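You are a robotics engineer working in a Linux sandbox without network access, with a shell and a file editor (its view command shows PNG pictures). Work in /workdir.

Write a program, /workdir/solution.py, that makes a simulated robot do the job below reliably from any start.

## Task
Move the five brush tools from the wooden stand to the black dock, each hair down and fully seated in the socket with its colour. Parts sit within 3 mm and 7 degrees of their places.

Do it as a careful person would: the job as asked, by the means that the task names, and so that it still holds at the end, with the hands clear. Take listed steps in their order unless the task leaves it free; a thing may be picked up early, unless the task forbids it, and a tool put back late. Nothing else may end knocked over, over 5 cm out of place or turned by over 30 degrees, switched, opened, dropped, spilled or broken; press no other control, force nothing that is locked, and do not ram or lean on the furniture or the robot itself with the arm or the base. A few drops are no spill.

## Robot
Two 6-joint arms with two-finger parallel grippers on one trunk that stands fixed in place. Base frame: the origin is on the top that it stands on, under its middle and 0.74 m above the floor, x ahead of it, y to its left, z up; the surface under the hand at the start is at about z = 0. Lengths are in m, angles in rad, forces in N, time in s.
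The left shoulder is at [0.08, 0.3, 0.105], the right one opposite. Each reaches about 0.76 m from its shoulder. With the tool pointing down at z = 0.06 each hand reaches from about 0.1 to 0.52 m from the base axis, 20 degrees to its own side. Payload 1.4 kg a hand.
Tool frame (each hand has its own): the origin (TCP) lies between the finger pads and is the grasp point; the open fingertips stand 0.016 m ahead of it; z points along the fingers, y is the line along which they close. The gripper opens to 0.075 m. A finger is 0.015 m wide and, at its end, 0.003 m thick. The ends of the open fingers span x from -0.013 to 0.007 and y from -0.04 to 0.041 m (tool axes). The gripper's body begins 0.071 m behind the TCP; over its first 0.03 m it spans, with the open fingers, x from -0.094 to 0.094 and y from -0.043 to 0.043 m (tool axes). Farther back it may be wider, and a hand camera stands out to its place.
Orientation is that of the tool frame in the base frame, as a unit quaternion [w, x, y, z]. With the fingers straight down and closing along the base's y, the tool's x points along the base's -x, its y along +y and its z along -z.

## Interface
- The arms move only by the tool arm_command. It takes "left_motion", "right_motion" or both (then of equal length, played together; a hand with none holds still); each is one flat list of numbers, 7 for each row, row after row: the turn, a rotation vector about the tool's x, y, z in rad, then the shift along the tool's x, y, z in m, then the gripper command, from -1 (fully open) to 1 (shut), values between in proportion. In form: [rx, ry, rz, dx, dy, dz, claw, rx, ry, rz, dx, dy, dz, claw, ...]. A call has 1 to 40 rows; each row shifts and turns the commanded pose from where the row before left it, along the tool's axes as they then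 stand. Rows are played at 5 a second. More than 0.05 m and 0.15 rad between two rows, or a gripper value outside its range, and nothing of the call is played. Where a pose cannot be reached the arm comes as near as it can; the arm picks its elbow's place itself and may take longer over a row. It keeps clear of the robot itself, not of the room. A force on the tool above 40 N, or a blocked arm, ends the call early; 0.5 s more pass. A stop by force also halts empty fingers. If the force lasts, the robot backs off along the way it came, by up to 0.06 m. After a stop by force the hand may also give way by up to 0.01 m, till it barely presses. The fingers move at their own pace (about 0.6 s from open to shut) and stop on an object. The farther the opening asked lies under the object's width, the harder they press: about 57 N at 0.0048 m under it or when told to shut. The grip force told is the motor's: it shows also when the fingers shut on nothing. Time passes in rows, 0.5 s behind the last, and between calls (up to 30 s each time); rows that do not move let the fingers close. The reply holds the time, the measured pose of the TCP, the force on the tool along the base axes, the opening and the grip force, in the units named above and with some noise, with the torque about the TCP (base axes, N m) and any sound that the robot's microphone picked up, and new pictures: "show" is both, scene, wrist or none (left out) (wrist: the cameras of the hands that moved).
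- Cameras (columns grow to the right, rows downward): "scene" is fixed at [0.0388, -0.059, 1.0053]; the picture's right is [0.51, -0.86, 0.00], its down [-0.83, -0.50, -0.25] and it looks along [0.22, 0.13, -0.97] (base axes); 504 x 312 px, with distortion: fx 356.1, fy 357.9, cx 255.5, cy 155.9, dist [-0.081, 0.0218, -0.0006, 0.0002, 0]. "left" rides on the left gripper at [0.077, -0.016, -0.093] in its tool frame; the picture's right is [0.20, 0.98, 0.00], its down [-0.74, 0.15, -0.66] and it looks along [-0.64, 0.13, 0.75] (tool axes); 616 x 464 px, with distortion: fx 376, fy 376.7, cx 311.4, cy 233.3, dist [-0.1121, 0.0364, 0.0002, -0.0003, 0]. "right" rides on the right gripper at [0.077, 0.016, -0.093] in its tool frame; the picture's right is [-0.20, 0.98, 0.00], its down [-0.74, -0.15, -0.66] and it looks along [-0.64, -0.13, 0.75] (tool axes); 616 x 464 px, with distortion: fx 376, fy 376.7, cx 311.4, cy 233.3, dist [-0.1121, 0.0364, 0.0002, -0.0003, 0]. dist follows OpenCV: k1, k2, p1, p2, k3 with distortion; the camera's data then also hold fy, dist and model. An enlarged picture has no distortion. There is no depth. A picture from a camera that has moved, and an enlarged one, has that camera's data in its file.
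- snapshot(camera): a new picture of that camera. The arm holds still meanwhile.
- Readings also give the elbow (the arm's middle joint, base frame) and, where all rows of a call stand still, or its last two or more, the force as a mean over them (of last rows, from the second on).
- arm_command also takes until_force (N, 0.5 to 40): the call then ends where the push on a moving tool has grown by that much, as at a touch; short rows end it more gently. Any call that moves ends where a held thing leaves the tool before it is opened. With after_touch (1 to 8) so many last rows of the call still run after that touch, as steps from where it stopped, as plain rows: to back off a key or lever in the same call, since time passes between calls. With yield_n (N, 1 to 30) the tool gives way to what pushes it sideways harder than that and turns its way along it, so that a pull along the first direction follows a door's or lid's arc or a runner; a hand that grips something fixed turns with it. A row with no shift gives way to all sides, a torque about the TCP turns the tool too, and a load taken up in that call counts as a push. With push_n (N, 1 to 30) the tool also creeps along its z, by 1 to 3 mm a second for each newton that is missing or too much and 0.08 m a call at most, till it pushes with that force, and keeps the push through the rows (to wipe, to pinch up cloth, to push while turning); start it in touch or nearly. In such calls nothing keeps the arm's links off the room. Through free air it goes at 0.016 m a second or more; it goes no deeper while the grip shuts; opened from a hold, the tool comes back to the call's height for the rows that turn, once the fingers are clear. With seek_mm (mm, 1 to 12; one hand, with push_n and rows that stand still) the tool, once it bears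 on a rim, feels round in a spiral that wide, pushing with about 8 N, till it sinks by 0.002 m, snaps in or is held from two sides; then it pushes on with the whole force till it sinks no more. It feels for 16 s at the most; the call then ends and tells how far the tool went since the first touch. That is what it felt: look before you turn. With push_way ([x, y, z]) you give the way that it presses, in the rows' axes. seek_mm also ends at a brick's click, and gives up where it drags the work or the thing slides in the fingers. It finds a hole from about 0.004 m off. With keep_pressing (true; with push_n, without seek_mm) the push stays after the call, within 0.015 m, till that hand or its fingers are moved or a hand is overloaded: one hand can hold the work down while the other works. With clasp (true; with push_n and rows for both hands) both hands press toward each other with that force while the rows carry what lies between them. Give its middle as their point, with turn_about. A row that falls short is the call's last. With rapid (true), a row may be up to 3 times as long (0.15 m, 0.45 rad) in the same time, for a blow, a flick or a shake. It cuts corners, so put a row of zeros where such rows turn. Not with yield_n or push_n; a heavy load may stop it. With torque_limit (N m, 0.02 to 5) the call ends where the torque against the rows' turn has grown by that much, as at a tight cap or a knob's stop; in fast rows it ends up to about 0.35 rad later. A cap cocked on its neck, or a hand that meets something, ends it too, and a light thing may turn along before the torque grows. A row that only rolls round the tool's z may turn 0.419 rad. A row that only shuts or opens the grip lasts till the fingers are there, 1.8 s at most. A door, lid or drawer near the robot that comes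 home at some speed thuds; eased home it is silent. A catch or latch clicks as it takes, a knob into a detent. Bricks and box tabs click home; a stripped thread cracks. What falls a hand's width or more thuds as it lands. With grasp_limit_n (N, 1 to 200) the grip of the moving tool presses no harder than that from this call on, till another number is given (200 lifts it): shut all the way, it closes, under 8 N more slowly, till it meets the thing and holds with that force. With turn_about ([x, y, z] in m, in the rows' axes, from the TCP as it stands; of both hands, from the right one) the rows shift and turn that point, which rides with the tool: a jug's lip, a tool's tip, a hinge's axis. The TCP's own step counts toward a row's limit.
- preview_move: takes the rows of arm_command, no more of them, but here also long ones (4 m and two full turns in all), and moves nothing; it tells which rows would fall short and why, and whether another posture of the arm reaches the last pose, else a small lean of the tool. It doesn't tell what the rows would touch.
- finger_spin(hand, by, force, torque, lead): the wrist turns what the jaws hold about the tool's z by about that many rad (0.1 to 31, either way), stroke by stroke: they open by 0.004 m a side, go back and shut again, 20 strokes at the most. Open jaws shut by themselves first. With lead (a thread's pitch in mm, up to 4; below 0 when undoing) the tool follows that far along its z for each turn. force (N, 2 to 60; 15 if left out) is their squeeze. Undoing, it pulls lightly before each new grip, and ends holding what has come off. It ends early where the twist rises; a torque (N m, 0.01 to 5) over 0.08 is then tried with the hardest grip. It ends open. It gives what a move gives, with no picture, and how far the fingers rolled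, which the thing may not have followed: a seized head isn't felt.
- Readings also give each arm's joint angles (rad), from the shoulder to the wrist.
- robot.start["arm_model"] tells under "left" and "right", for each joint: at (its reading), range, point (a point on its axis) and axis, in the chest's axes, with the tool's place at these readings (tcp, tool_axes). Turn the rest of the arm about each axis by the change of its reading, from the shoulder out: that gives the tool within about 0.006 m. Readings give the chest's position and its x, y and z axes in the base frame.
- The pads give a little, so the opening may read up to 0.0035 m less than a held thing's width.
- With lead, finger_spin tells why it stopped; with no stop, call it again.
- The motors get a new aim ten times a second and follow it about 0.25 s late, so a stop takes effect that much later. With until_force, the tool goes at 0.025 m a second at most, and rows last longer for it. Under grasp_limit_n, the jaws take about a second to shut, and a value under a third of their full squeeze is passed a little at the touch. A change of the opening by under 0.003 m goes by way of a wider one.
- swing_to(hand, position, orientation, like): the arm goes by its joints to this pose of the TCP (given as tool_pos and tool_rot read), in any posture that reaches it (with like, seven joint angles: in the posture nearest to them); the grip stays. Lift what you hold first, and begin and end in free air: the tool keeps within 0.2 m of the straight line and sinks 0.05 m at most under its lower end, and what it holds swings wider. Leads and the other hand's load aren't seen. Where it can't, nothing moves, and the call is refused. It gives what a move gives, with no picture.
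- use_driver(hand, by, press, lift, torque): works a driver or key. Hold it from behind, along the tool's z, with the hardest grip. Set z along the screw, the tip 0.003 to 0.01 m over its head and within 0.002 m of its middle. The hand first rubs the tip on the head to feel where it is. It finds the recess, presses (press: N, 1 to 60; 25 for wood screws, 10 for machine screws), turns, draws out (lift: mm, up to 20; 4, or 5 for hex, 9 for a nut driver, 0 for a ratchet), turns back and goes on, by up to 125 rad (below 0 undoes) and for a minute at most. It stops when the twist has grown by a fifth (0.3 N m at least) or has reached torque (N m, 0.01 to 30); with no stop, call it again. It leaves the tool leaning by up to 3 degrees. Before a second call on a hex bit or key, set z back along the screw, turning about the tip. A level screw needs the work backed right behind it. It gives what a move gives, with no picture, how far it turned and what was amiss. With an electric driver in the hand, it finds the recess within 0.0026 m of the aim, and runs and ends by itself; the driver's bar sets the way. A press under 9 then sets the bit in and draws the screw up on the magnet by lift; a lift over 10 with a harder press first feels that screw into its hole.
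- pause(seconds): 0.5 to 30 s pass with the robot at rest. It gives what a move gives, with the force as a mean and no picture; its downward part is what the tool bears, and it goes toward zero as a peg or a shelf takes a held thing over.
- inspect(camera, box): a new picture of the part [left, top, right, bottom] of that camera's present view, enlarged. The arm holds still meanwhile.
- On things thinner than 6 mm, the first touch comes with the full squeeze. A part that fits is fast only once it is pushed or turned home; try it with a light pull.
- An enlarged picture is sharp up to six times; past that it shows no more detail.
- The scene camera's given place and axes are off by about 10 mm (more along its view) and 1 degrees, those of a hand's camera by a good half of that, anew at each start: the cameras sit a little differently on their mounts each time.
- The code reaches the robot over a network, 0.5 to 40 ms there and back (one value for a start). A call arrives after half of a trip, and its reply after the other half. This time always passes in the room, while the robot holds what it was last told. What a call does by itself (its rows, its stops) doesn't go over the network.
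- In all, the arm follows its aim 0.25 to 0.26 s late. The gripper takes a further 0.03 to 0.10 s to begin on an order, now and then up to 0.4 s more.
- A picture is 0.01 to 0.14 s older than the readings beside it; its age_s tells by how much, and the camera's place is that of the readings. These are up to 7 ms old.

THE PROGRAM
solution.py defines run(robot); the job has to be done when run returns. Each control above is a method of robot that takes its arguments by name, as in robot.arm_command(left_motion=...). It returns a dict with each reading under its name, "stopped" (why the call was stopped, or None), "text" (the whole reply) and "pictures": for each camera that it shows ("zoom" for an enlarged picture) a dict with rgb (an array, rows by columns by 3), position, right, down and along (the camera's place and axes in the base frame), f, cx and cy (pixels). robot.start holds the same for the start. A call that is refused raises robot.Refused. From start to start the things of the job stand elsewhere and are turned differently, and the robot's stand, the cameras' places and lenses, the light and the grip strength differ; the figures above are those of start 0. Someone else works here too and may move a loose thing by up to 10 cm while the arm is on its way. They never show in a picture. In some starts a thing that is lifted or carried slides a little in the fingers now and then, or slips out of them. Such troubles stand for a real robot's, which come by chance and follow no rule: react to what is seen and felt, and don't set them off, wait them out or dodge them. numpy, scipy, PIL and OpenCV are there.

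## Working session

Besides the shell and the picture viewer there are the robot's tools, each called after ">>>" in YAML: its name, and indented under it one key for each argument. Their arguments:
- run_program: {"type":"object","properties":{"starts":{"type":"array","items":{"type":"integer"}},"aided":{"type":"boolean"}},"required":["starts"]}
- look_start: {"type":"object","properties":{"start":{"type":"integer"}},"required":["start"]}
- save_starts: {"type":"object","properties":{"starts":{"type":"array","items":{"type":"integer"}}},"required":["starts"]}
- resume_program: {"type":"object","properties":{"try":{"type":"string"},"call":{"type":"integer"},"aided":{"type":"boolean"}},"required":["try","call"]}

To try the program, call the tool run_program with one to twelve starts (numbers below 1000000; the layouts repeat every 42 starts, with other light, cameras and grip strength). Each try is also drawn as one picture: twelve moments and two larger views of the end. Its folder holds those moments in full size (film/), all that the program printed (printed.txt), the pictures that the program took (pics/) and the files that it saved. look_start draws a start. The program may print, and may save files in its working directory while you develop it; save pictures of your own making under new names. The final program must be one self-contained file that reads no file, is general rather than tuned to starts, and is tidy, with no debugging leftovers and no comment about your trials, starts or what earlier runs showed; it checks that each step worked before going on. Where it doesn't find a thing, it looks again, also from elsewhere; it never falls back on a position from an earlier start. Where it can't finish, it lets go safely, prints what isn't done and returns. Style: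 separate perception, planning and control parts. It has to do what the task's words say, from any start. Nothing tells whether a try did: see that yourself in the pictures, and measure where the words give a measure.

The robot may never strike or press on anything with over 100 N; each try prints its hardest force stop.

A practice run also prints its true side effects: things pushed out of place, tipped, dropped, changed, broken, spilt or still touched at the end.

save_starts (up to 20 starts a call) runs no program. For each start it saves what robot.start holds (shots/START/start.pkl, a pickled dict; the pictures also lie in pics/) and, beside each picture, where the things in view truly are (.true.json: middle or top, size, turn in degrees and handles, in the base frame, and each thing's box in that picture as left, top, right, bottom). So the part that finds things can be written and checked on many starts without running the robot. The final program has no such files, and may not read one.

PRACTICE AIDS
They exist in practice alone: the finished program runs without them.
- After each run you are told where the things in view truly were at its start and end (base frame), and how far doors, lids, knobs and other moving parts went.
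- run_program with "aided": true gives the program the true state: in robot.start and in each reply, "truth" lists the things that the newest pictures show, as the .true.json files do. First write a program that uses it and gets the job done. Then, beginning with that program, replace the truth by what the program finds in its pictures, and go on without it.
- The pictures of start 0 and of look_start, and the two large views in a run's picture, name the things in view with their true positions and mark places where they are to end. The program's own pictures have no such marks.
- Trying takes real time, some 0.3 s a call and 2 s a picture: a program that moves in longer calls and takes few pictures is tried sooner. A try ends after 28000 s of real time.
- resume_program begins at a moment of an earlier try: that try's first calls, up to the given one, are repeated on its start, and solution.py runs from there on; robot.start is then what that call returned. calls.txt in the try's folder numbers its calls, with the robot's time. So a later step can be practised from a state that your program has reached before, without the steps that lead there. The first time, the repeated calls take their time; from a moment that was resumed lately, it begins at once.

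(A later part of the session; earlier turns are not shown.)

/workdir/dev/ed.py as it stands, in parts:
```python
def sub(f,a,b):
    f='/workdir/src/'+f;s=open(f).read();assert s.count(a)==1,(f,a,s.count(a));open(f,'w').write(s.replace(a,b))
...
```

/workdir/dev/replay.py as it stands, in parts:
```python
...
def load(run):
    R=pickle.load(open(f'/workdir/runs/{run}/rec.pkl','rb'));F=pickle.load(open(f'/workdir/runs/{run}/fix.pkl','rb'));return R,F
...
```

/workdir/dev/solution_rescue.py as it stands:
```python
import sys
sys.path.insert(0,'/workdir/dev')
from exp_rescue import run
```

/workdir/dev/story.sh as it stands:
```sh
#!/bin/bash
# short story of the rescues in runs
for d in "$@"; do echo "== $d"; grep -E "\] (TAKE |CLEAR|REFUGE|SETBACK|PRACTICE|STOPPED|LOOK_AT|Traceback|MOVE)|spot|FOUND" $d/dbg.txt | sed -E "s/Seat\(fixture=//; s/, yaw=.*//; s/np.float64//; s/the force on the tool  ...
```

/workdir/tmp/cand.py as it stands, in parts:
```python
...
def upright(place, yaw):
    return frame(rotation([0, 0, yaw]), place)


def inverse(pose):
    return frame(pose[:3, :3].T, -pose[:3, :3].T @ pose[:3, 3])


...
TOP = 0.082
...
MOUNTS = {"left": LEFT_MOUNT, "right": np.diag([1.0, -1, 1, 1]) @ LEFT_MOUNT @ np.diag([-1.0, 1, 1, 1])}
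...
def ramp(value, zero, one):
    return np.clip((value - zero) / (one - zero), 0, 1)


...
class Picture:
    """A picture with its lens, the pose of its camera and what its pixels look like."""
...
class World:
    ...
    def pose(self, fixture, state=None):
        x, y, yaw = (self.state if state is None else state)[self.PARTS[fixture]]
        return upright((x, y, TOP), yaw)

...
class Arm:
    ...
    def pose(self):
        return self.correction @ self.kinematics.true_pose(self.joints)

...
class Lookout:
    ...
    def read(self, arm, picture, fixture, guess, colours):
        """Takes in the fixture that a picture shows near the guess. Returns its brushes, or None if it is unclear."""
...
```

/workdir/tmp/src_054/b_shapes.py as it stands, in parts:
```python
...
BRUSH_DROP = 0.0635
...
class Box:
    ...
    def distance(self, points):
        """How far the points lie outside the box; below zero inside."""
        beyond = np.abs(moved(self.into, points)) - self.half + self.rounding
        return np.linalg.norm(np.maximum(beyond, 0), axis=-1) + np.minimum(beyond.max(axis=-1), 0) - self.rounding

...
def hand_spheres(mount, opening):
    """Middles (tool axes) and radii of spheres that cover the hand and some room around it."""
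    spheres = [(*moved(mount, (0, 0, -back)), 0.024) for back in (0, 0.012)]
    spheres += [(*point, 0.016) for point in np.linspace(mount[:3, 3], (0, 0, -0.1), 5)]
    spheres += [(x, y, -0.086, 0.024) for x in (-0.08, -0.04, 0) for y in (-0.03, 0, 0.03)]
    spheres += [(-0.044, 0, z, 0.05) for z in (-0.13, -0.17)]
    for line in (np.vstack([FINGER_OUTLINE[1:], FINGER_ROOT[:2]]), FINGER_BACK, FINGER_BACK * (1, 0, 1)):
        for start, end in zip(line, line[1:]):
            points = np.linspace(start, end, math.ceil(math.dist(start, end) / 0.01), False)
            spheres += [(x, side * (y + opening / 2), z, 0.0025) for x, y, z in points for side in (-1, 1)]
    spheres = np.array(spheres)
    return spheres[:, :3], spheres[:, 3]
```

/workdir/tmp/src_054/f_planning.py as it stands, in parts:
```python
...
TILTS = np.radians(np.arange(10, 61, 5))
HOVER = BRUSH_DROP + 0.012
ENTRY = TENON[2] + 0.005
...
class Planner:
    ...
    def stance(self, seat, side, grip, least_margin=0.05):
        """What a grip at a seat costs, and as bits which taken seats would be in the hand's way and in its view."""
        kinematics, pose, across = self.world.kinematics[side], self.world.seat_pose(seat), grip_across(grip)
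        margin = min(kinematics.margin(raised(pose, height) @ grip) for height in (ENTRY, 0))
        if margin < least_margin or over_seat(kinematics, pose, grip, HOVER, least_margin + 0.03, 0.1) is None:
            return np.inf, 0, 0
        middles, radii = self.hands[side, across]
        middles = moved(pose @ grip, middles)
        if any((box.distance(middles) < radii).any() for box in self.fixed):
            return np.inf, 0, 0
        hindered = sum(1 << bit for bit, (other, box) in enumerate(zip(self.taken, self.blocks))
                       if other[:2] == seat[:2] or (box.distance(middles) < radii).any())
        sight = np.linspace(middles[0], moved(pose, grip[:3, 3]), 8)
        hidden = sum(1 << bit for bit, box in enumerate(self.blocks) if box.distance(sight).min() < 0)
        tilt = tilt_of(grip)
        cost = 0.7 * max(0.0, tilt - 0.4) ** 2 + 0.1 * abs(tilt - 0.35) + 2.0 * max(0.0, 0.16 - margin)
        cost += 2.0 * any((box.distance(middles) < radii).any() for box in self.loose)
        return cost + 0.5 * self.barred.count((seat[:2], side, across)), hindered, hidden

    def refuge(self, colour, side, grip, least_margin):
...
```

View /workdir/tmp/s.png

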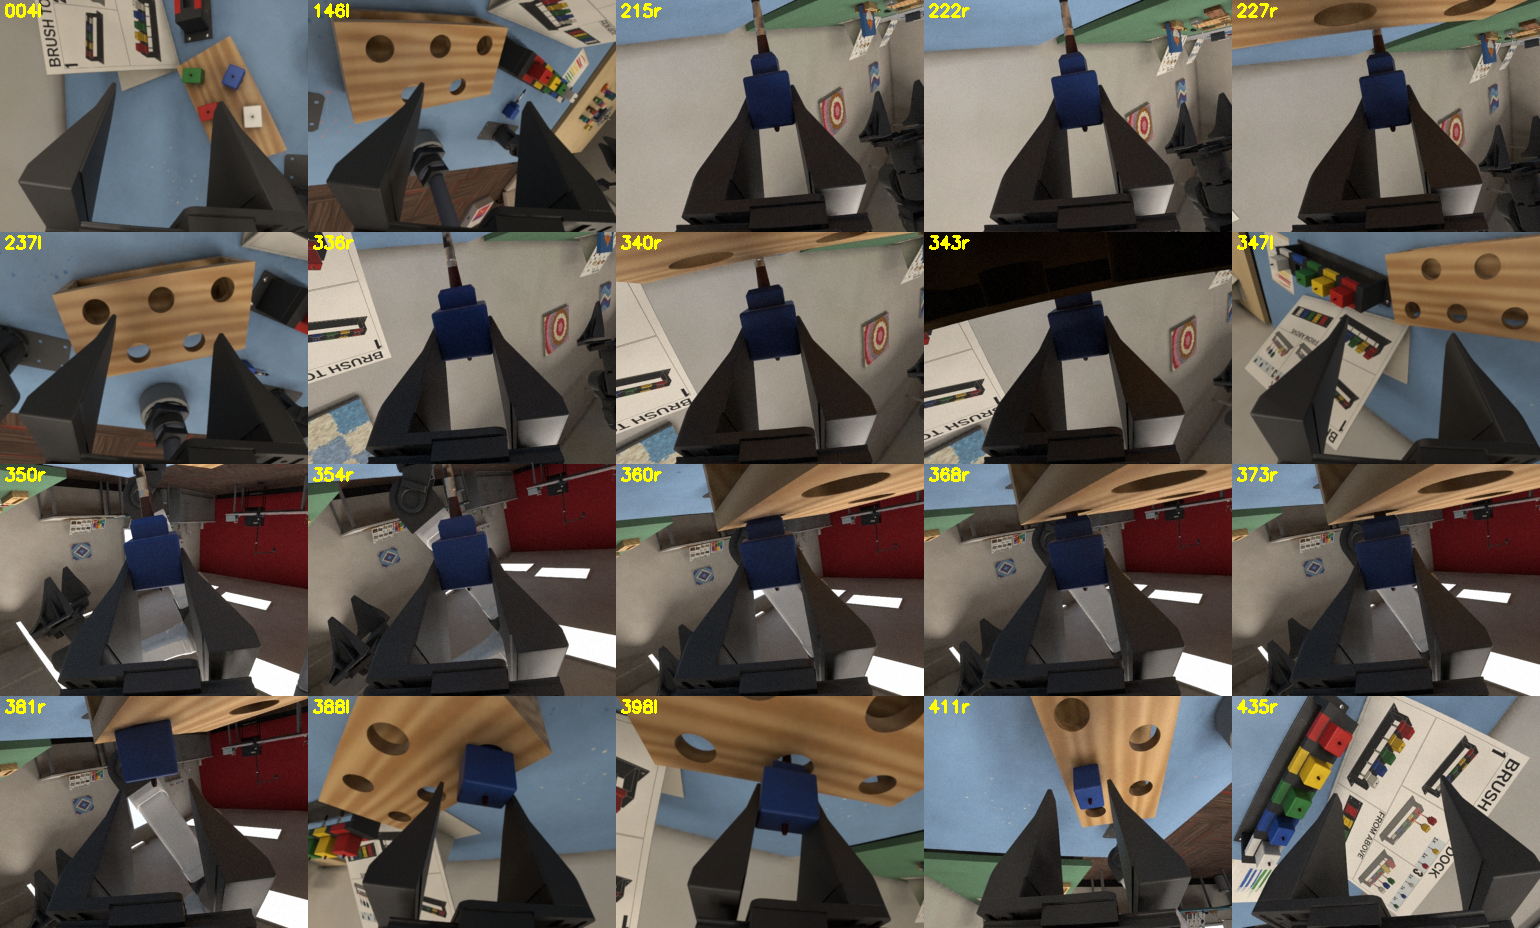

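```bash
cd /workdir/dev; cat > t_tmp2.py <<'E'
from P import *
np.set_printoptions(precision=3)
run='/workdir/runs/054_start4232/pics/'
for n,st in ((215,(.204,.093)),(222,(.204,.093)),(227,(.204,.093)),(336,(.195,.088)),(340,(.195,.088)),(343,(.195,.088)),(350,(.184,.081)),(360,(.184,.081)),(373,(.184,.081))):
    d=json.load(open(run+'%03d_right.json'%n));d['rgb']=np.zeros((464,616,3))
    p=Picture(d);tool=p.pose@inverse(MOUNTS['right']);S=upright((*st,TOP),np.radians(-67));t=inverse(S)@tool
    print(n,'tcp',t[:3,3],'cam',(inverse(S)@p.pose)[:3,3],'tilt %.0f'%np.degrees(np.arccos(-t[2,2])),'heading %.0f'%np.degrees(np.arctan2(t[1,2],t[0,2])))
E
python t_tmp2.py; grep -o -E "[LR][0-9]+" /tmp/p_after.txt | cut -c2- | sort -n | uniq -c; grep -E "[LR](50|55|60)" /tmp/p_after.txt
```

```text
215 tcp [-0.048  0.042  0.11 ] cam [-0.005 -0.066  0.073] tilt 69 heading 124
222 tcp [-0.046  0.037  0.109] cam [ 0.001 -0.072  0.08 ] tilt 65 heading 124
227 tcp [-0.039  0.034  0.067] cam [ 0.007 -0.076  0.039] tilt 64 heading 123
336 tcp [ 0.053 -0.024  0.12 ] cam [ 0.076 -0.136  0.077] tilt 72 heading 112
340 tcp [0.033 0.037 0.066] cam [ 0.054 -0.076  0.024] tilt 71 heading 112
343 tcp [0.034 0.033 0.047] cam [ 0.055 -0.081  0.007] tilt 70 heading 111
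350 tcp [-0.021  0.074  0.111] cam [0.084 0.122 0.072] tilt 68 heading -155
360 tcp [-0.072  0.038  0.048] cam [0.036 0.084 0.015] tilt 66 heading -151
373 tcp [-0.073  0.036  0.051] cam [0.033 0.083 0.013] tilt 68 heading -151
      2 15
    143 20
     35 25
     25 30
     16 35
      9 40
      2 45
      2 55
20 OK 6 yL40| rL30| gR35- wR55- bL20-@turn bR25- leaf 0.084
27 OK 5 wR40- bR55- gL40| yL30| rL20| leaf 0.117
```

```bash
cd /workdir/dev; cat > /tmp/e.py <<'E'
from ed import *
sub('f_planning.py','''        if any((box.distance(middles) < radii).any() for box in self.fixed):
            return np.inf, 0, 0
''','''        room = np.min([box.distance(middles) for box in self.fixed], axis=0) - radii
        if room.min() < 0:
            return np.inf, 0, 0
''')
sub('f_planning.py','''        cost += 2.0 * any((box.distance(middles) < radii).any() for box in self.loose)
''','''        cost += 2.0 * any((box.distance(middles) < radii).any() for box in self.loose)
        cost += 3.0 * (tilt > STEEP) * ramp(room[0], 0.03, 0.0)
''')
sub('f_planning.py','''HOVER = BRUSH_DROP''','''STEEP = 0.85  # beyond this tilt the hand's camera hangs so low that it needs room beside the fixtures
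HOVER = BRUSH_DROP''')
sub('b_shapes.py','''cover the hand and some room around it."""''','''cover the hand and some room around it, the camera's first."""''')
E
python - < /tmp/e.py
(python plantest.py 0 21 > /tmp/p_a.txt & python plantest.py 21 42 > /tmp/p_b.txt; wait); cat /tmp/p_a.txt /tmp/p_b.txt | sed 's/ [0-9]*s$//' > /tmp/p_after2.txt; diff <(sed 's/ leaf.*//' /tmp/p_after.txt) <(sed 's/ leaf.*//' /tmp/p_after2.txt); grep -c OK /tmp/p_after2.txt
```

```text
28c28
< 27 OK 5 wR40- bR55- gL40| yL30| rL20|
---
> 27 OK 6 wR40- bL20|>d0 bR20| gL40| yL30| rL20|
42
```

```bash
cd /workdir/dev; cp /tmp/rt.txt /tmp/rt_old.txt; timeout 570 python rescuetest.py 0 40 > /tmp/rt.txt; tail -1 /tmp/rt.txt; diff <(sed 's/ leaf.*//' /tmp/rt_old.txt) <(sed 's/ leaf.*//' /tmp/rt.txt) | grep '^[<>]' | sort -k2,2n -s | cut -c1-130; cat exp_rescue.py
```

```text
40 40
< 3 True (0.21,-0.23) gap 0.049 r deep t60 c0.3 >dock 0.7
> 3 True (0.21,-0.23) gap 0.049 r deep t60 c0.3 >stand 1.4
< 5 True (0.22,-0.18) gap 0.038 r deep t110 c0.1 lay(0.22,-0.33) r deep t60 c0.3 >stand 1.4
> 5 True (0.22,-0.18) gap 0.038 r deep t110 c0.1 lay(0.22,-0.33) r deep t60 c0.3 >stand 1.5
< 12 True (0.21,-0.27) gap 0.051 r deep t-100 c0.0 lay(0.22,-0.25) r deep t50 c0.3 >stand 1.8
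> 12 True (0.21,-0.27) gap 0.051 r deep t-100 c0.0 lay(0.22,-0.25) r deep t-90 c0.0 lay(0.11,0.12) l deep t70 c0.2 >stand 1.6
< 18 True (0.16,0.29) gap 0.104 l ferrule t-100 c0.8 lay(0.21,0.37) l deep t60 c0.2 >stand 1.4
> 18 True (0.16,0.29) gap 0.104 l ferrule t-100 c0.8 lay(0.21,0.37) l deep t50 c0.4 >stand 2.0
< 23 True (0.38,0.05) gap 0.000 r ferrule t-90 c4.6 lay(0.22,-0.39) r deep t60 c0.1 >stand 1.4
> 23 True (0.38,0.05) gap 0.000 r ferrule t-90 c4.6 lay(0.22,-0.35) r deep t50 c0.6 >stand 1.9
< 24 True (0.24,-0.09) gap 0.015 r deep t130 c0.3 lay(0.19,0.01) l deep t70 c0.1 >dock 0.9
> 24 True (0.24,-0.09) gap 0.015 r deep t130 c0.3 lay(0.19,0.01) l deep t70 c0.1 >stand 1.6
< 30 True (0.26,-0.10) gap 0.010 r deep t-120 c0.3 lay(0.22,-0.25) r deep t50 c0.3 >stand 1.8
> 30 True (0.26,-0.10) gap 0.010 r deep t-120 c0.3 lay(0.22,-0.25) r deep t50 c0.3 >stand 3.8
< 31 True (0.33,-0.35) gap 0.015 r ferrule t-110 c2.3 lay(0.09,0.12) l deep t-90 c0.0 lay(0.22,0.13) l deep t50 c0.2 >stand 1.2
> 31 True (0.33,-0.35) gap 0.015 r ferrule t-110 c2.3 lay(0.09,0.12) l deep t-90 c0.0 lay(0.22,0.13) l deep t50 c0.2 >dock 1.5
< 32 True (0.22,-0.11) gap 0.002 l ferrule t-90 c0.8 lay(0.25,0.33) l deep t50 c0.2 >dock 1.1
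> 32 True (0.22,-0.11) gap 0.002 l ferrule t-90 c0.8 lay(0.25,0.33) l deep t50 c0.2 >stand 1.2
"""Practice only: the full job, with each brush let go once somewhere along its first carry."""
import dbg,P
from P import *
DONE=set();thread=P.Job.thread;COUNT=2
def dropping(job,arm,seat):
    w=job.world
    if arm.colour not in DONE and len(DONE)<COUNT:
        DONE.add(arm.colour);rng=np.random.default_rng(int(abs(w.state[24])*1e6))
        if len(DONE)>1 or rng.random()<0.7:
            end=before_seat(arm.kinematics,w.seat_pose(seat),inverse(arm.load),HOVER+0.004,w.boxes(seat.fixture))
            start,arm.correction=arm.pose,np.eye(4);way=air_way(arm.kinematics,start,end,arm.tip,*arm.spheres())
            arm.follow(way[:rng.integers(1,len(way)+1)]);dbg.log('PRACTICE DROP',arm.colour);arm.work_fingers(0.05);arm.work_fingers(0)
    thread(job,arm,seat)
P.Job.thread=dropping
run=dbg.run
```

```bash
cd /workdir; cp dev/solution_rescue.py solution.py
```

```text
(no output)
```

>>> run_program:
  starts: [4232,3003,27,35,1020,14]
  aided: true

```text
start 4232: the program ran to its end; ended at 445 s after 213 calls; force stops 0; side effects: none; picture: runs/055_start4232/film.png
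truly, at the start (base frame, m): yellow brush tool middle [0.203, 0.174, 0.071], turned -32.0 degrees; blue brush tool middle [0.189, 0.046, 0.071], turned -117.0 degrees; red brush tool middle [0.233, 0.105, 0.071], turned 13.0 degrees; white brush tool middle [0.159, 0.115, 0.071], turned -87.0 degrees; green brush tool middle [0.263, 0.036, 0.071], turned -7.0 degrees; leaflet middle [0.464, -0.185, 0.133], turned -77.0 degrees; drying stand middle [0.204, 0.093, 0.041], turned -67.0 degrees
truly, at the end (base frame, m): yellow brush tool middle [0.275, -0.182, 0.071], turned -90.0 degrees; blue brush tool middle [0.275, -0.298, 0.071], turned 92.0 degrees; red brush tool middle [0.275, -0.124, 0.071], turned -89.0 degrees; white brush tool middle [0.275, -0.356, 0.071], turned 90.0 degrees; green brush tool middle [0.275, -0.24, 0.071], turned 90.0 degrees; leaflet middle [0.465, -0.184, 0.133], turned -77.0 degrees; drying stand middle [0.204, 0.093, 0.041], turned -67.0 degrees
Trying again: the red brush has slipped out of the fingers
All five brushes are seated in their sockets.
real 606 s setbacks 1

start 3003: the program ran to its end; ended at 790 s after 327 calls; force stops 0; side effects: none; picture: runs/055_start3003/film.png
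truly, at the start (base frame, m): yellow brush tool middle [0.299, 0.191, 0.071], turned -80.0 degrees; blue brush tool middle [0.193, 0.117, 0.071], turned -165.0 degrees; red brush tool middle [0.267, 0.123, 0.071], turned -35.0 degrees; white brush tool middle [0.225, 0.184, 0.071], turned -135.0 degrees; green brush tool middle [0.235, 0.055, 0.071], turned -55.0 degrees; drying stand middle [0.238, 0.137, 0.041], turned -115.0 degrees; leaflet middle [0.61, -0.173, 0.133], turned -73.0 degrees
truly, at the end (base frame, m): yellow brush tool middle [0.325, -0.132, 0.071], turned 89.0 degrees; blue brush tool middle [0.325, -0.248, 0.071], turned -90.0 degrees; red brush tool middle [0.325, -0.074, 0.071], turned -90.0 degrees; white brush tool middle [0.325, -0.306, 0.071], turned 90.0 degrees; green brush tool middle [0.325, -0.19, 0.071], turned -90.0 degrees; drying stand middle [0.238, 0.137, 0.041], turned -115.0 degrees
Trying again: the yellow brush has slipped out of the fingers
Trying again: the red brush has slipped out of the fingers
Trying again: the red brush is caught on something
Trying again: the red brush has slipped out of the fingers
Trying again: the red brush has slipped out of the fingers
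Trying again: the green brush is not where it was
All five brushes are seated in their sockets.
real 991 s setbacks 6

start 27: the program ran to its end; ended at 493 s after 238 calls; force stops 0; side effects: none; picture: runs/055_start27/film.png
truly, at the start (base frame, m): yellow brush tool middle [0.365, 0.209, 0.071], turned -26.0 degrees; blue brush tool middle [0.364, 0.08, 0.071], turned -111.0 degrees; red brush tool middle [0.402, 0.144, 0.071], turned 19.0 degrees; white brush tool middle [0.328, 0.145, 0.071], turned -81.0 degrees; green brush tool middle [0.438, 0.078, 0.071], turned -1.0 degrees; drying stand middle [0.374, 0.128, 0.041], turned -61.0 degrees; leaflet middle [0.658, -0.08, 0.133], turned -85.0 degrees
truly, at the end (base frame, m): yellow brush tool middle [0.325, -0.132, 0.071], turned -90.0 degrees; blue brush tool middle [0.325, -0.248, 0.071], turned -91.0 degrees; red brush tool middle [0.325, -0.074, 0.071], turned -90.0 degrees; white brush tool middle [0.325, -0.306, 0.071], turned -89.0 degrees; green brush tool middle [0.325, -0.19, 0.071], turned -90.0 degrees; drying stand middle [0.374, 0.128, 0.041], turned -61.0 degrees
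Trying again: the green brush has slipped out of the fingers
All five brushes are seated in their sockets.
real 617 s setbacks 1

start 35: the program ran to its end; ended at 633 s after 266 calls; force stops 0; side effects: none; picture: runs/055_start35/film.png
truly, at the start (base frame, m): yellow brush tool middle [0.39, 0.159, 0.071], turned -60.0 degrees; blue brush tool middle [0.317, 0.052, 0.071], turned -145.0 degrees; red brush tool middle [0.384, 0.084, 0.071], turned -15.0 degrees; white brush tool middle [0.323, 0.127, 0.071], turned -115.0 degrees; green brush tool middle [0.378, 0.009, 0.071], turned -35.0 degrees; drying stand middle [0.352, 0.087, 0.041], turned -95.0 degrees; leaflet middle [0.592, -0.066, 0.133], turned -106.0 degrees
truly, at the end (base frame, m): yellow brush tool middle [0.325, -0.232, 0.071], turned -90.0 degrees; blue brush tool middle [0.325, -0.348, 0.071], turned 90.0 degrees; red brush tool middle [0.325, -0.174, 0.071], turned -91.0 degrees; white brush tool middle [0.325, -0.406, 0.071], turned -90.0 degrees; green brush tool middle [0.325, -0.29, 0.071], turned -90.0 degrees; drying stand middle [0.352, 0.087, 0.041], turned -95.0 degrees
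Trying again: the red brush has slipped out of the fingers
Trying again: the white brush has slipped out of the fingers
Trying again: the white brush does not lie where it seemed to
All five brushes are seated in their sockets.
real 790 s setbacks 3

start 1020: the program ran to its end; ended at 1725 s after 587 calls; force stops 0; side effects: none; picture: runs/055_start1020/film.png
truly, at the start (base frame, m): yellow brush tool middle [0.414, 0.203, 0.071], turned -62.0 degrees; blue brush tool middle [0.336, 0.099, 0.071], turned -147.0 degrees; red brush tool middle [0.404, 0.129, 0.071], turned -17.0 degrees; white brush tool middle [0.345, 0.174, 0.071], turned -117.0 degrees; green brush tool middle [0.395, 0.054, 0.071], turned -37.0 degrees; drying stand middle [0.373, 0.133, 0.041], turned -97.0 degrees; leaflet middle [0.633, -0.021, 0.133], turned -69.0 degrees
truly, at the end (base frame, m): yellow brush tool middle [0.325, -0.132, 0.071], turned -89.0 degrees; blue brush tool middle [0.325, -0.248, 0.071], turned -90.0 degrees; red brush tool middle [0.325, -0.074, 0.071], turned 90.0 degrees; white brush tool middle [0.325, -0.306, 0.071], turned 90.0 degrees; green brush tool middle [0.325, -0.19, 0.071], turned -90.0 degrees; drying stand middle [0.373, 0.133, 0.041], turned -97.0 degrees
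Trying again: the white brush has slipped out of the fingers
Trying again: the yellow brush has slipped out of the fingers
Trying again: the yellow brush is not in the fingers
Trying again: the yellow brush has slipped out of the fingers
Trying again: the white brush has slipped out of the fingers
Trying again: something is in the hand's way
All five brushes are seated in their sockets.
real 1781 s setbacks 6

start 14: the program ran to its end; ended at 784 s after 375 calls; force stops 0; side effects: none; picture: runs/055_start14/film.png
truly, at the start (base frame, m): yellow brush tool middle [0.363, 0.249, 0.071], turned -77.0 degrees; blue brush tool middle [0.261, 0.169, 0.071], turned -162.0 degrees; red brush tool middle [0.335, 0.18, 0.071], turned -32.0 degrees; white brush tool middle [0.289, 0.238, 0.071], turned -132.0 degrees; green brush tool middle [0.307, 0.11, 0.071], turned -52.0 degrees; drying stand middle [0.305, 0.192, 0.041], turned -112.0 degrees; leaflet middle [0.573, -0.062, 0.133], turned -80.0 degrees
truly, at the end (base frame, m): yellow brush tool middle [0.325, -0.132, 0.071], turned -90.0 degrees; blue brush tool middle [0.325, -0.248, 0.071], turned -90.0 degrees; red brush tool middle [0.325, -0.074, 0.071], turned -90.0 degrees; white brush tool middle [0.325, -0.306, 0.071], turned -90.0 degrees; green brush tool middle [0.325, -0.19, 0.071], turned -90.0 degrees; drying stand middle [0.305, 0.192, 0.041], turned -112.0 degrees
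Trying again: the white brush has slipped out of the fingers
Trying again: the white brush is not in the fingers
Trying again: the red brush has slipped out of the fingers
Trying again: the blue brush has slipped out of the fingers
All five brushes are seated in their sockets.
real 1014 s setbacks 4
```

```bash
cd /workdir; cp tmp/solution_054.py solution.py; dev/story.sh runs/055_* | cut -c1-1500
```

```text
== runs/055_start1020
(4 looks) 10 MOVE (white, left, 0, 20, dock, 0) | 21 DROP white | (64 looks) 158 FOUND False False [([0.448, 0.018, 0.014], 90, -174.0)] | 158 MOVE (yellow, left, 0, 30, dock, 1) | 169 DROP yellow | (8 looks) 194 FOUND True ([0.217, 0.013, 0.018],  | 196 TAKE right (deep, -90, w 0.028 cost -0.00) | 205 SETBACK in take_hold : the yellow brush is not in the fingers | (3 looks) 216 FOUND True ([0.206, 0.007, 0.014],  | 218 TAKE left (deep, 110, w 0.036 cost 0.13) | 229 REFUGE (inf, None) | 229 CLEARING ([0.214, 0.37, 0.017],  | 230 STOPPED row 12 (left hand): the held thing left the tool | (7 looks) 250 FOUND True ([0.153, 0.145, 0.014],  | 252 TAKE left (deep, 70, w 0.036 cost 0.06) | 263 REFUGE ((0.86), dock, index=1 | 278 MOVE (red, left, 1, 25, dock, 0) | 300 MOVE (green, right, 1, 25, dock, 2) | 327 MOVE (blue, right, 0, 25, dock, 3) | 351 MOVE None | (4 looks) 362 MOVE None | (47 looks) 467 FOUND True ([0.444, 0.026, 0.023],  | 470 TAKE right (ferrule, -100, w 0.007 cost 1.77) | 481 REFUGE (inf, None) | 481 CLEARING ([0.214, -0.41, 0.017],  | 483 STOPPED row 6 (right hand): the held thing left the tool | (5 looks) 500 MOVE None | (4 looks) 512 MOVE None | (4 looks) 521 FOUND True ([0.244, -0.417, 0.02],  | 523 TAKE right (deep, 70, w 0.028 cost 0.42) | 533 SETBACK in gather : something is in the hands way | 534 MOVE None | (4 looks) 546 MOVE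 None | (4 looks) 554 FOUND True ([0.257, -0.425, 0.014],  | 556 TAKE right (deep, 50, w 0.036 cost 0.32) | 568 REFUGE ((0.51), dock, 
== runs/055_start14
(4 looks) 10 MOVE (yellow, left, 0, 30, dock, 1) | 33 MOVE (white, left, 0, 25, dock, 0) | 43 DROP white | (11 looks) 77 FOUND True ([0.486, 0.272, 0.022],  | 79 TAKE left (shallow, -110, w 0.036 cost 1.30) | 88 SETBACK in take_hold : the white brush is not in the fingers | (3 looks) 98 FOUND True ([0.512, 0.263, 0.014],  | 100 TAKE left (deep, 60, w 0.036 cost 1.16) | 112 REFUGE ((1.36), stand, index=3 | 148 MOVE (red, left, 1, 25, dock, 0) | 157 STOPPED row 7 (left hand): the held thing left the tool | (4 looks) 170 MOVE (red, right, 1, 40, dock, 0) | 188 STOPPED row 5 (right hand): force | 196 STOPPED row 5 (right hand): force | 204 STOPPED row 4 (right hand): force | 214 MOVE (green, right, 1, 25, dock, 2) | 239 MOVE (white, left, 0, 20, stand, 2) | 262 MOVE (blue, right, 1, 35, dock, 3) | 275 STOPPED row 2 (right hand): the held thing left the tool | (8 looks) 297 FOUND True ([0.211, -0.237, 0.014],  | 299 TAKE right (shallow, -100, w 0.042 cost 1.64) | 309 REFUGE (inf, None) | 309 CLEARING ([0.22, -0.211, 0.017],  | 311 STOPPED row 6 (right hand): force | (4 looks) 322 FOUND True ([0.222, -0.208, 0.014],  | 324 TAKE right (deep, 50, w 0.036 cost 0.23) | 334 REFUGE ((1.00), dock, index=3 | 350 MOVE (white, right, 1, 25, dock, 4) | 372 MOVE None | (1 looks) 374 MOVE None | 
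== runs/055_start27
(4 looks) 11 MOVE (yellow, left, 0, 30, dock, 1) | 36 MOVE (green, right, 1, 40, dock, 2) | 51 DROP green | (8 looks) 77 FOUND True ([0.499, 0.025, 0.018],  | 80 TAKE right (shallow, -79, w 0.047 cost 3.47) | 89 REFUGE (inf, None) | 89 CLEARING ([0.22, -0.251, 0.021],  | 91 STOPPED row 6 (right hand): force | (3 looks) 100 FOUND True ([0.227, -0.246, 0.018],  | 102 TAKE right (deep, 50, w 0.028 cost 0.23) | 113 REFUGE ((1.20), stand, index=2 | 129 MOVE (red, left, 0, 20, dock, 0) | 159 MOVE (green, right, 0, 40, dock, 2) | 184 MOVE (white, right, 1, 40, dock, 4) | 208 MOVE (blue, right, 0, 25, dock, 3) | 233 MOVE None | (2 looks) 237 MOVE None | 
== runs/055_start3003
(4 looks) 10 MOVE (yellow, left, 0, 35, dock, 1) | 20 DROP yellow | (3 looks) 33 MOVE (red, right, 1, 20, dock, 0) | 42 DROP red | (7 looks) 65 FOUND True ([0.285, 0.055, 0.014],  | 67 TAKE left (shallow, 103, w 0.056 cost 7.50) | 78 SETBACK in gather : the red brush is caught on something | 80 REFUGE (inf, None) | 80 CLEARING ([0.22, 0.371, 0.017],  | 81 STOPPED row 10 (left hand): the held thing left the tool | (8 looks) 104 FOUND True ([0.377, 0.117, 0.014],  | 106 TAKE left (deep, -90, w 0.036 cost 2.09) | 115 REFUGE (inf, None) | 115 CLEARING ([0.254, 0.37, 0.017],  | 117 STOPPED row 6 (left hand): force | (3 looks) 127 FOUND True ([0.26, 0.373, 0.014],  | 129 TAKE left (deep, 50, w 0.036 cost 0.23) | 145 STOPPED row 7 (left hand): the held thing left the tool | (8 looks) 168 FOUND True ([0.191, 0.388, 0.018],  | 170 TAKE left (deep, 70, w 0.028 cost 0.06) | 179 REFUGE ((2.34), dock, index=0 | 195 MOVE (green, right, 0, 20, dock, 2) | 202 SETBACK in sight_block : the green brush is not where it was | (1 looks) 206 MOVE (green, right, 1, 20, dock, 2) | 231 MOVE (yellow, right, 1, 40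, dock, 1) | 255 MOVE (white, left, 0, 20, stand, 2) | 277 MOVE (blue, right, 0, 20, dock, 3) | 300 MOVE (white, right, 1, 20, dock, 4) | 324 MOVE None | (1 looks) 326 MOVE None | 
== runs/055_start35
(4 looks) 10 MOVE (red, right, 1, 30, dock, 0) | 21 DROP red | (7 looks) 44 FOUND True ([0.414, 0.087, 0.104],  | 46 TAKE left (deep, 90, w 0.028 cost 0.17) | 54 REFUGE (inf, None) | 54 CLEARING ([0.22, 0.211, 0.021],  | (4 looks) 69 FOUND True ([0.224, 0.21, 0.018],  | 71 TAKE left (deep, 50, w 0.028 cost 0.23) | 80 REFUGE ((1.18), dock, index=0 | 93 MOVE (white, right, 0, 30, dock, 4) | 105 DROP white | (7 looks) 128 FOUND True ([0.329, 0.118, 0.096],  | 130 TAKE left (shallow, -70, w 0.036 cost 0.68) | 138 REFUGE (inf, None) | 138 CLEARING ([0.214, -0.19, 0.017],  | (4 looks) 152 FOUND True ([0.214, -0.19, 0.014],  | 154 TAKE right (deep, 60, w 0.036 cost 0.21) | 157 SETBACK in sight_loose : the white brush does not lie where it seemed to | (4 looks) 167 FOUND True ([0.233, -0.249, 0.014],  | 169 TAKE right (deep, 50, w 0.036 cost 0.23) | 179 REFUGE ((0.51), dock, index=4 | 194 MOVE (yellow, right, 1, 45, dock, 1) | 214 MOVE (green, right, 1, 20, dock, 2) | 239 MOVE (blue, right, 0, 20, dock, 3) | 261 MOVE None | (2 looks) 265 MOVE None | 
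== runs/055_start4232
(4 looks) 10 MOVE (yellow, right, 1, 25, dock, 1) | 31 MOVE (red, right, 0, 20, dock, 0) | 42 DROP red | (7 looks) 67 FOUND True ([0.325, -0.036, 0.03],  | 69 TAKE right (ferrule, -120, w 0.007 cost 1.71) | 79 REFUGE (inf, None) | 79 CLEARING ([0.18, -0.309, 0.017],  | (3 looks) 90 FOUND True ([0.18, -0.309, 0.014],  | 92 TAKE right (deep, 50, w 0.036 cost 0.92) | 103 REFUGE ((0.50), dock, index=0 | 116 MOVE (green, right, 0, 20, dock, 2) | 136 MOVE (white, right, 0, 20, dock, 4) | 162 MOVE (blue, right, 1, 20, dock, 3) | 183 STOPPED row 4 (right hand): force | 191 STOPPED row 5 (right hand): force | 196 STOPPED row 5 (right hand): force | 208 MOVE None | (2 looks) 212 MOVE None | 
```

```bash
cd /workdir/dev && cat build.py | head -50; ls /workdir/tmp | tail -20; diff -r /workdir/src /workdir/tmp/src_054
```

```text
import glob,sys
parts=[open(f).read().strip('\n') for f in sorted(glob.glob('/workdir/src/*.py'))]
open(sys.argv[1] if len(sys.argv)>1 else '/workdir/solution.py','w').write('\n\n\n'.join(parts)+'\n')
sig_015_start8.pkl
sig_015_start9.pkl
solution_037.py
solution_050.py
solution_054.py
src_013
src_014
src_017
src_025
src_026
src_030
src_035
src_037
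src_050
src_054
surv.pkl
v.jpg
v.png
w1.txt
w2.txt
diff -r /workdir/src/b_shapes.py /workdir/tmp/src_054/b_shapes.py
210c210
<     """Middles (tool axes) and radii of spheres that cover the hand and some room around it, the camera's first."""
---
>     """Middles (tool axes) and radii of spheres that cover the hand and some room around it."""
diff -r /workdir/src/f_planning.py /workdir/tmp/src_054/f_planning.py
6d5
< STEEP = 0.85  # beyond this tilt the hand's camera hangs so low that it needs room beside the fixtures
92,93c91
<         room = np.min([box.distance(middles) for box in self.fixed], axis=0) - radii
<         if room.min() < 0:
---
>         if any((box.distance(middles) < radii).any() for box in self.fixed):
102d99
<         cost += 3.0 * (tilt > STEEP) * ramp(room[0], 0.03, 0.0)
```

```bash
cd /workdir/dev && python build.py /workdir/tmp/cand.py && python /tmp/unused.py; python build.py && cp /workdir/solution.py /workdir/tmp/solution_056.py && cp -r /workdir/src /workdir/tmp/src_056; wc /workdir/solution.py; python -c "import ast;ast.parse(open('/workdir/solution.py').read())"; grep -n "truth\|open(\|pickle\|imwrite" /workdir/solution.py
```

```text
unused ['_', 'run', '__add__']
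2139 lines; over 120: 33 max 133
[(2102, '        print(f"Trying again: {setback}")'), (2122, '        print(f"Not seated in the dock: {\', \'.join(left)}" if left else "All five brushes are seated in their sockets.")')]
  2138  12804 107625 /workdir/solution.py
```

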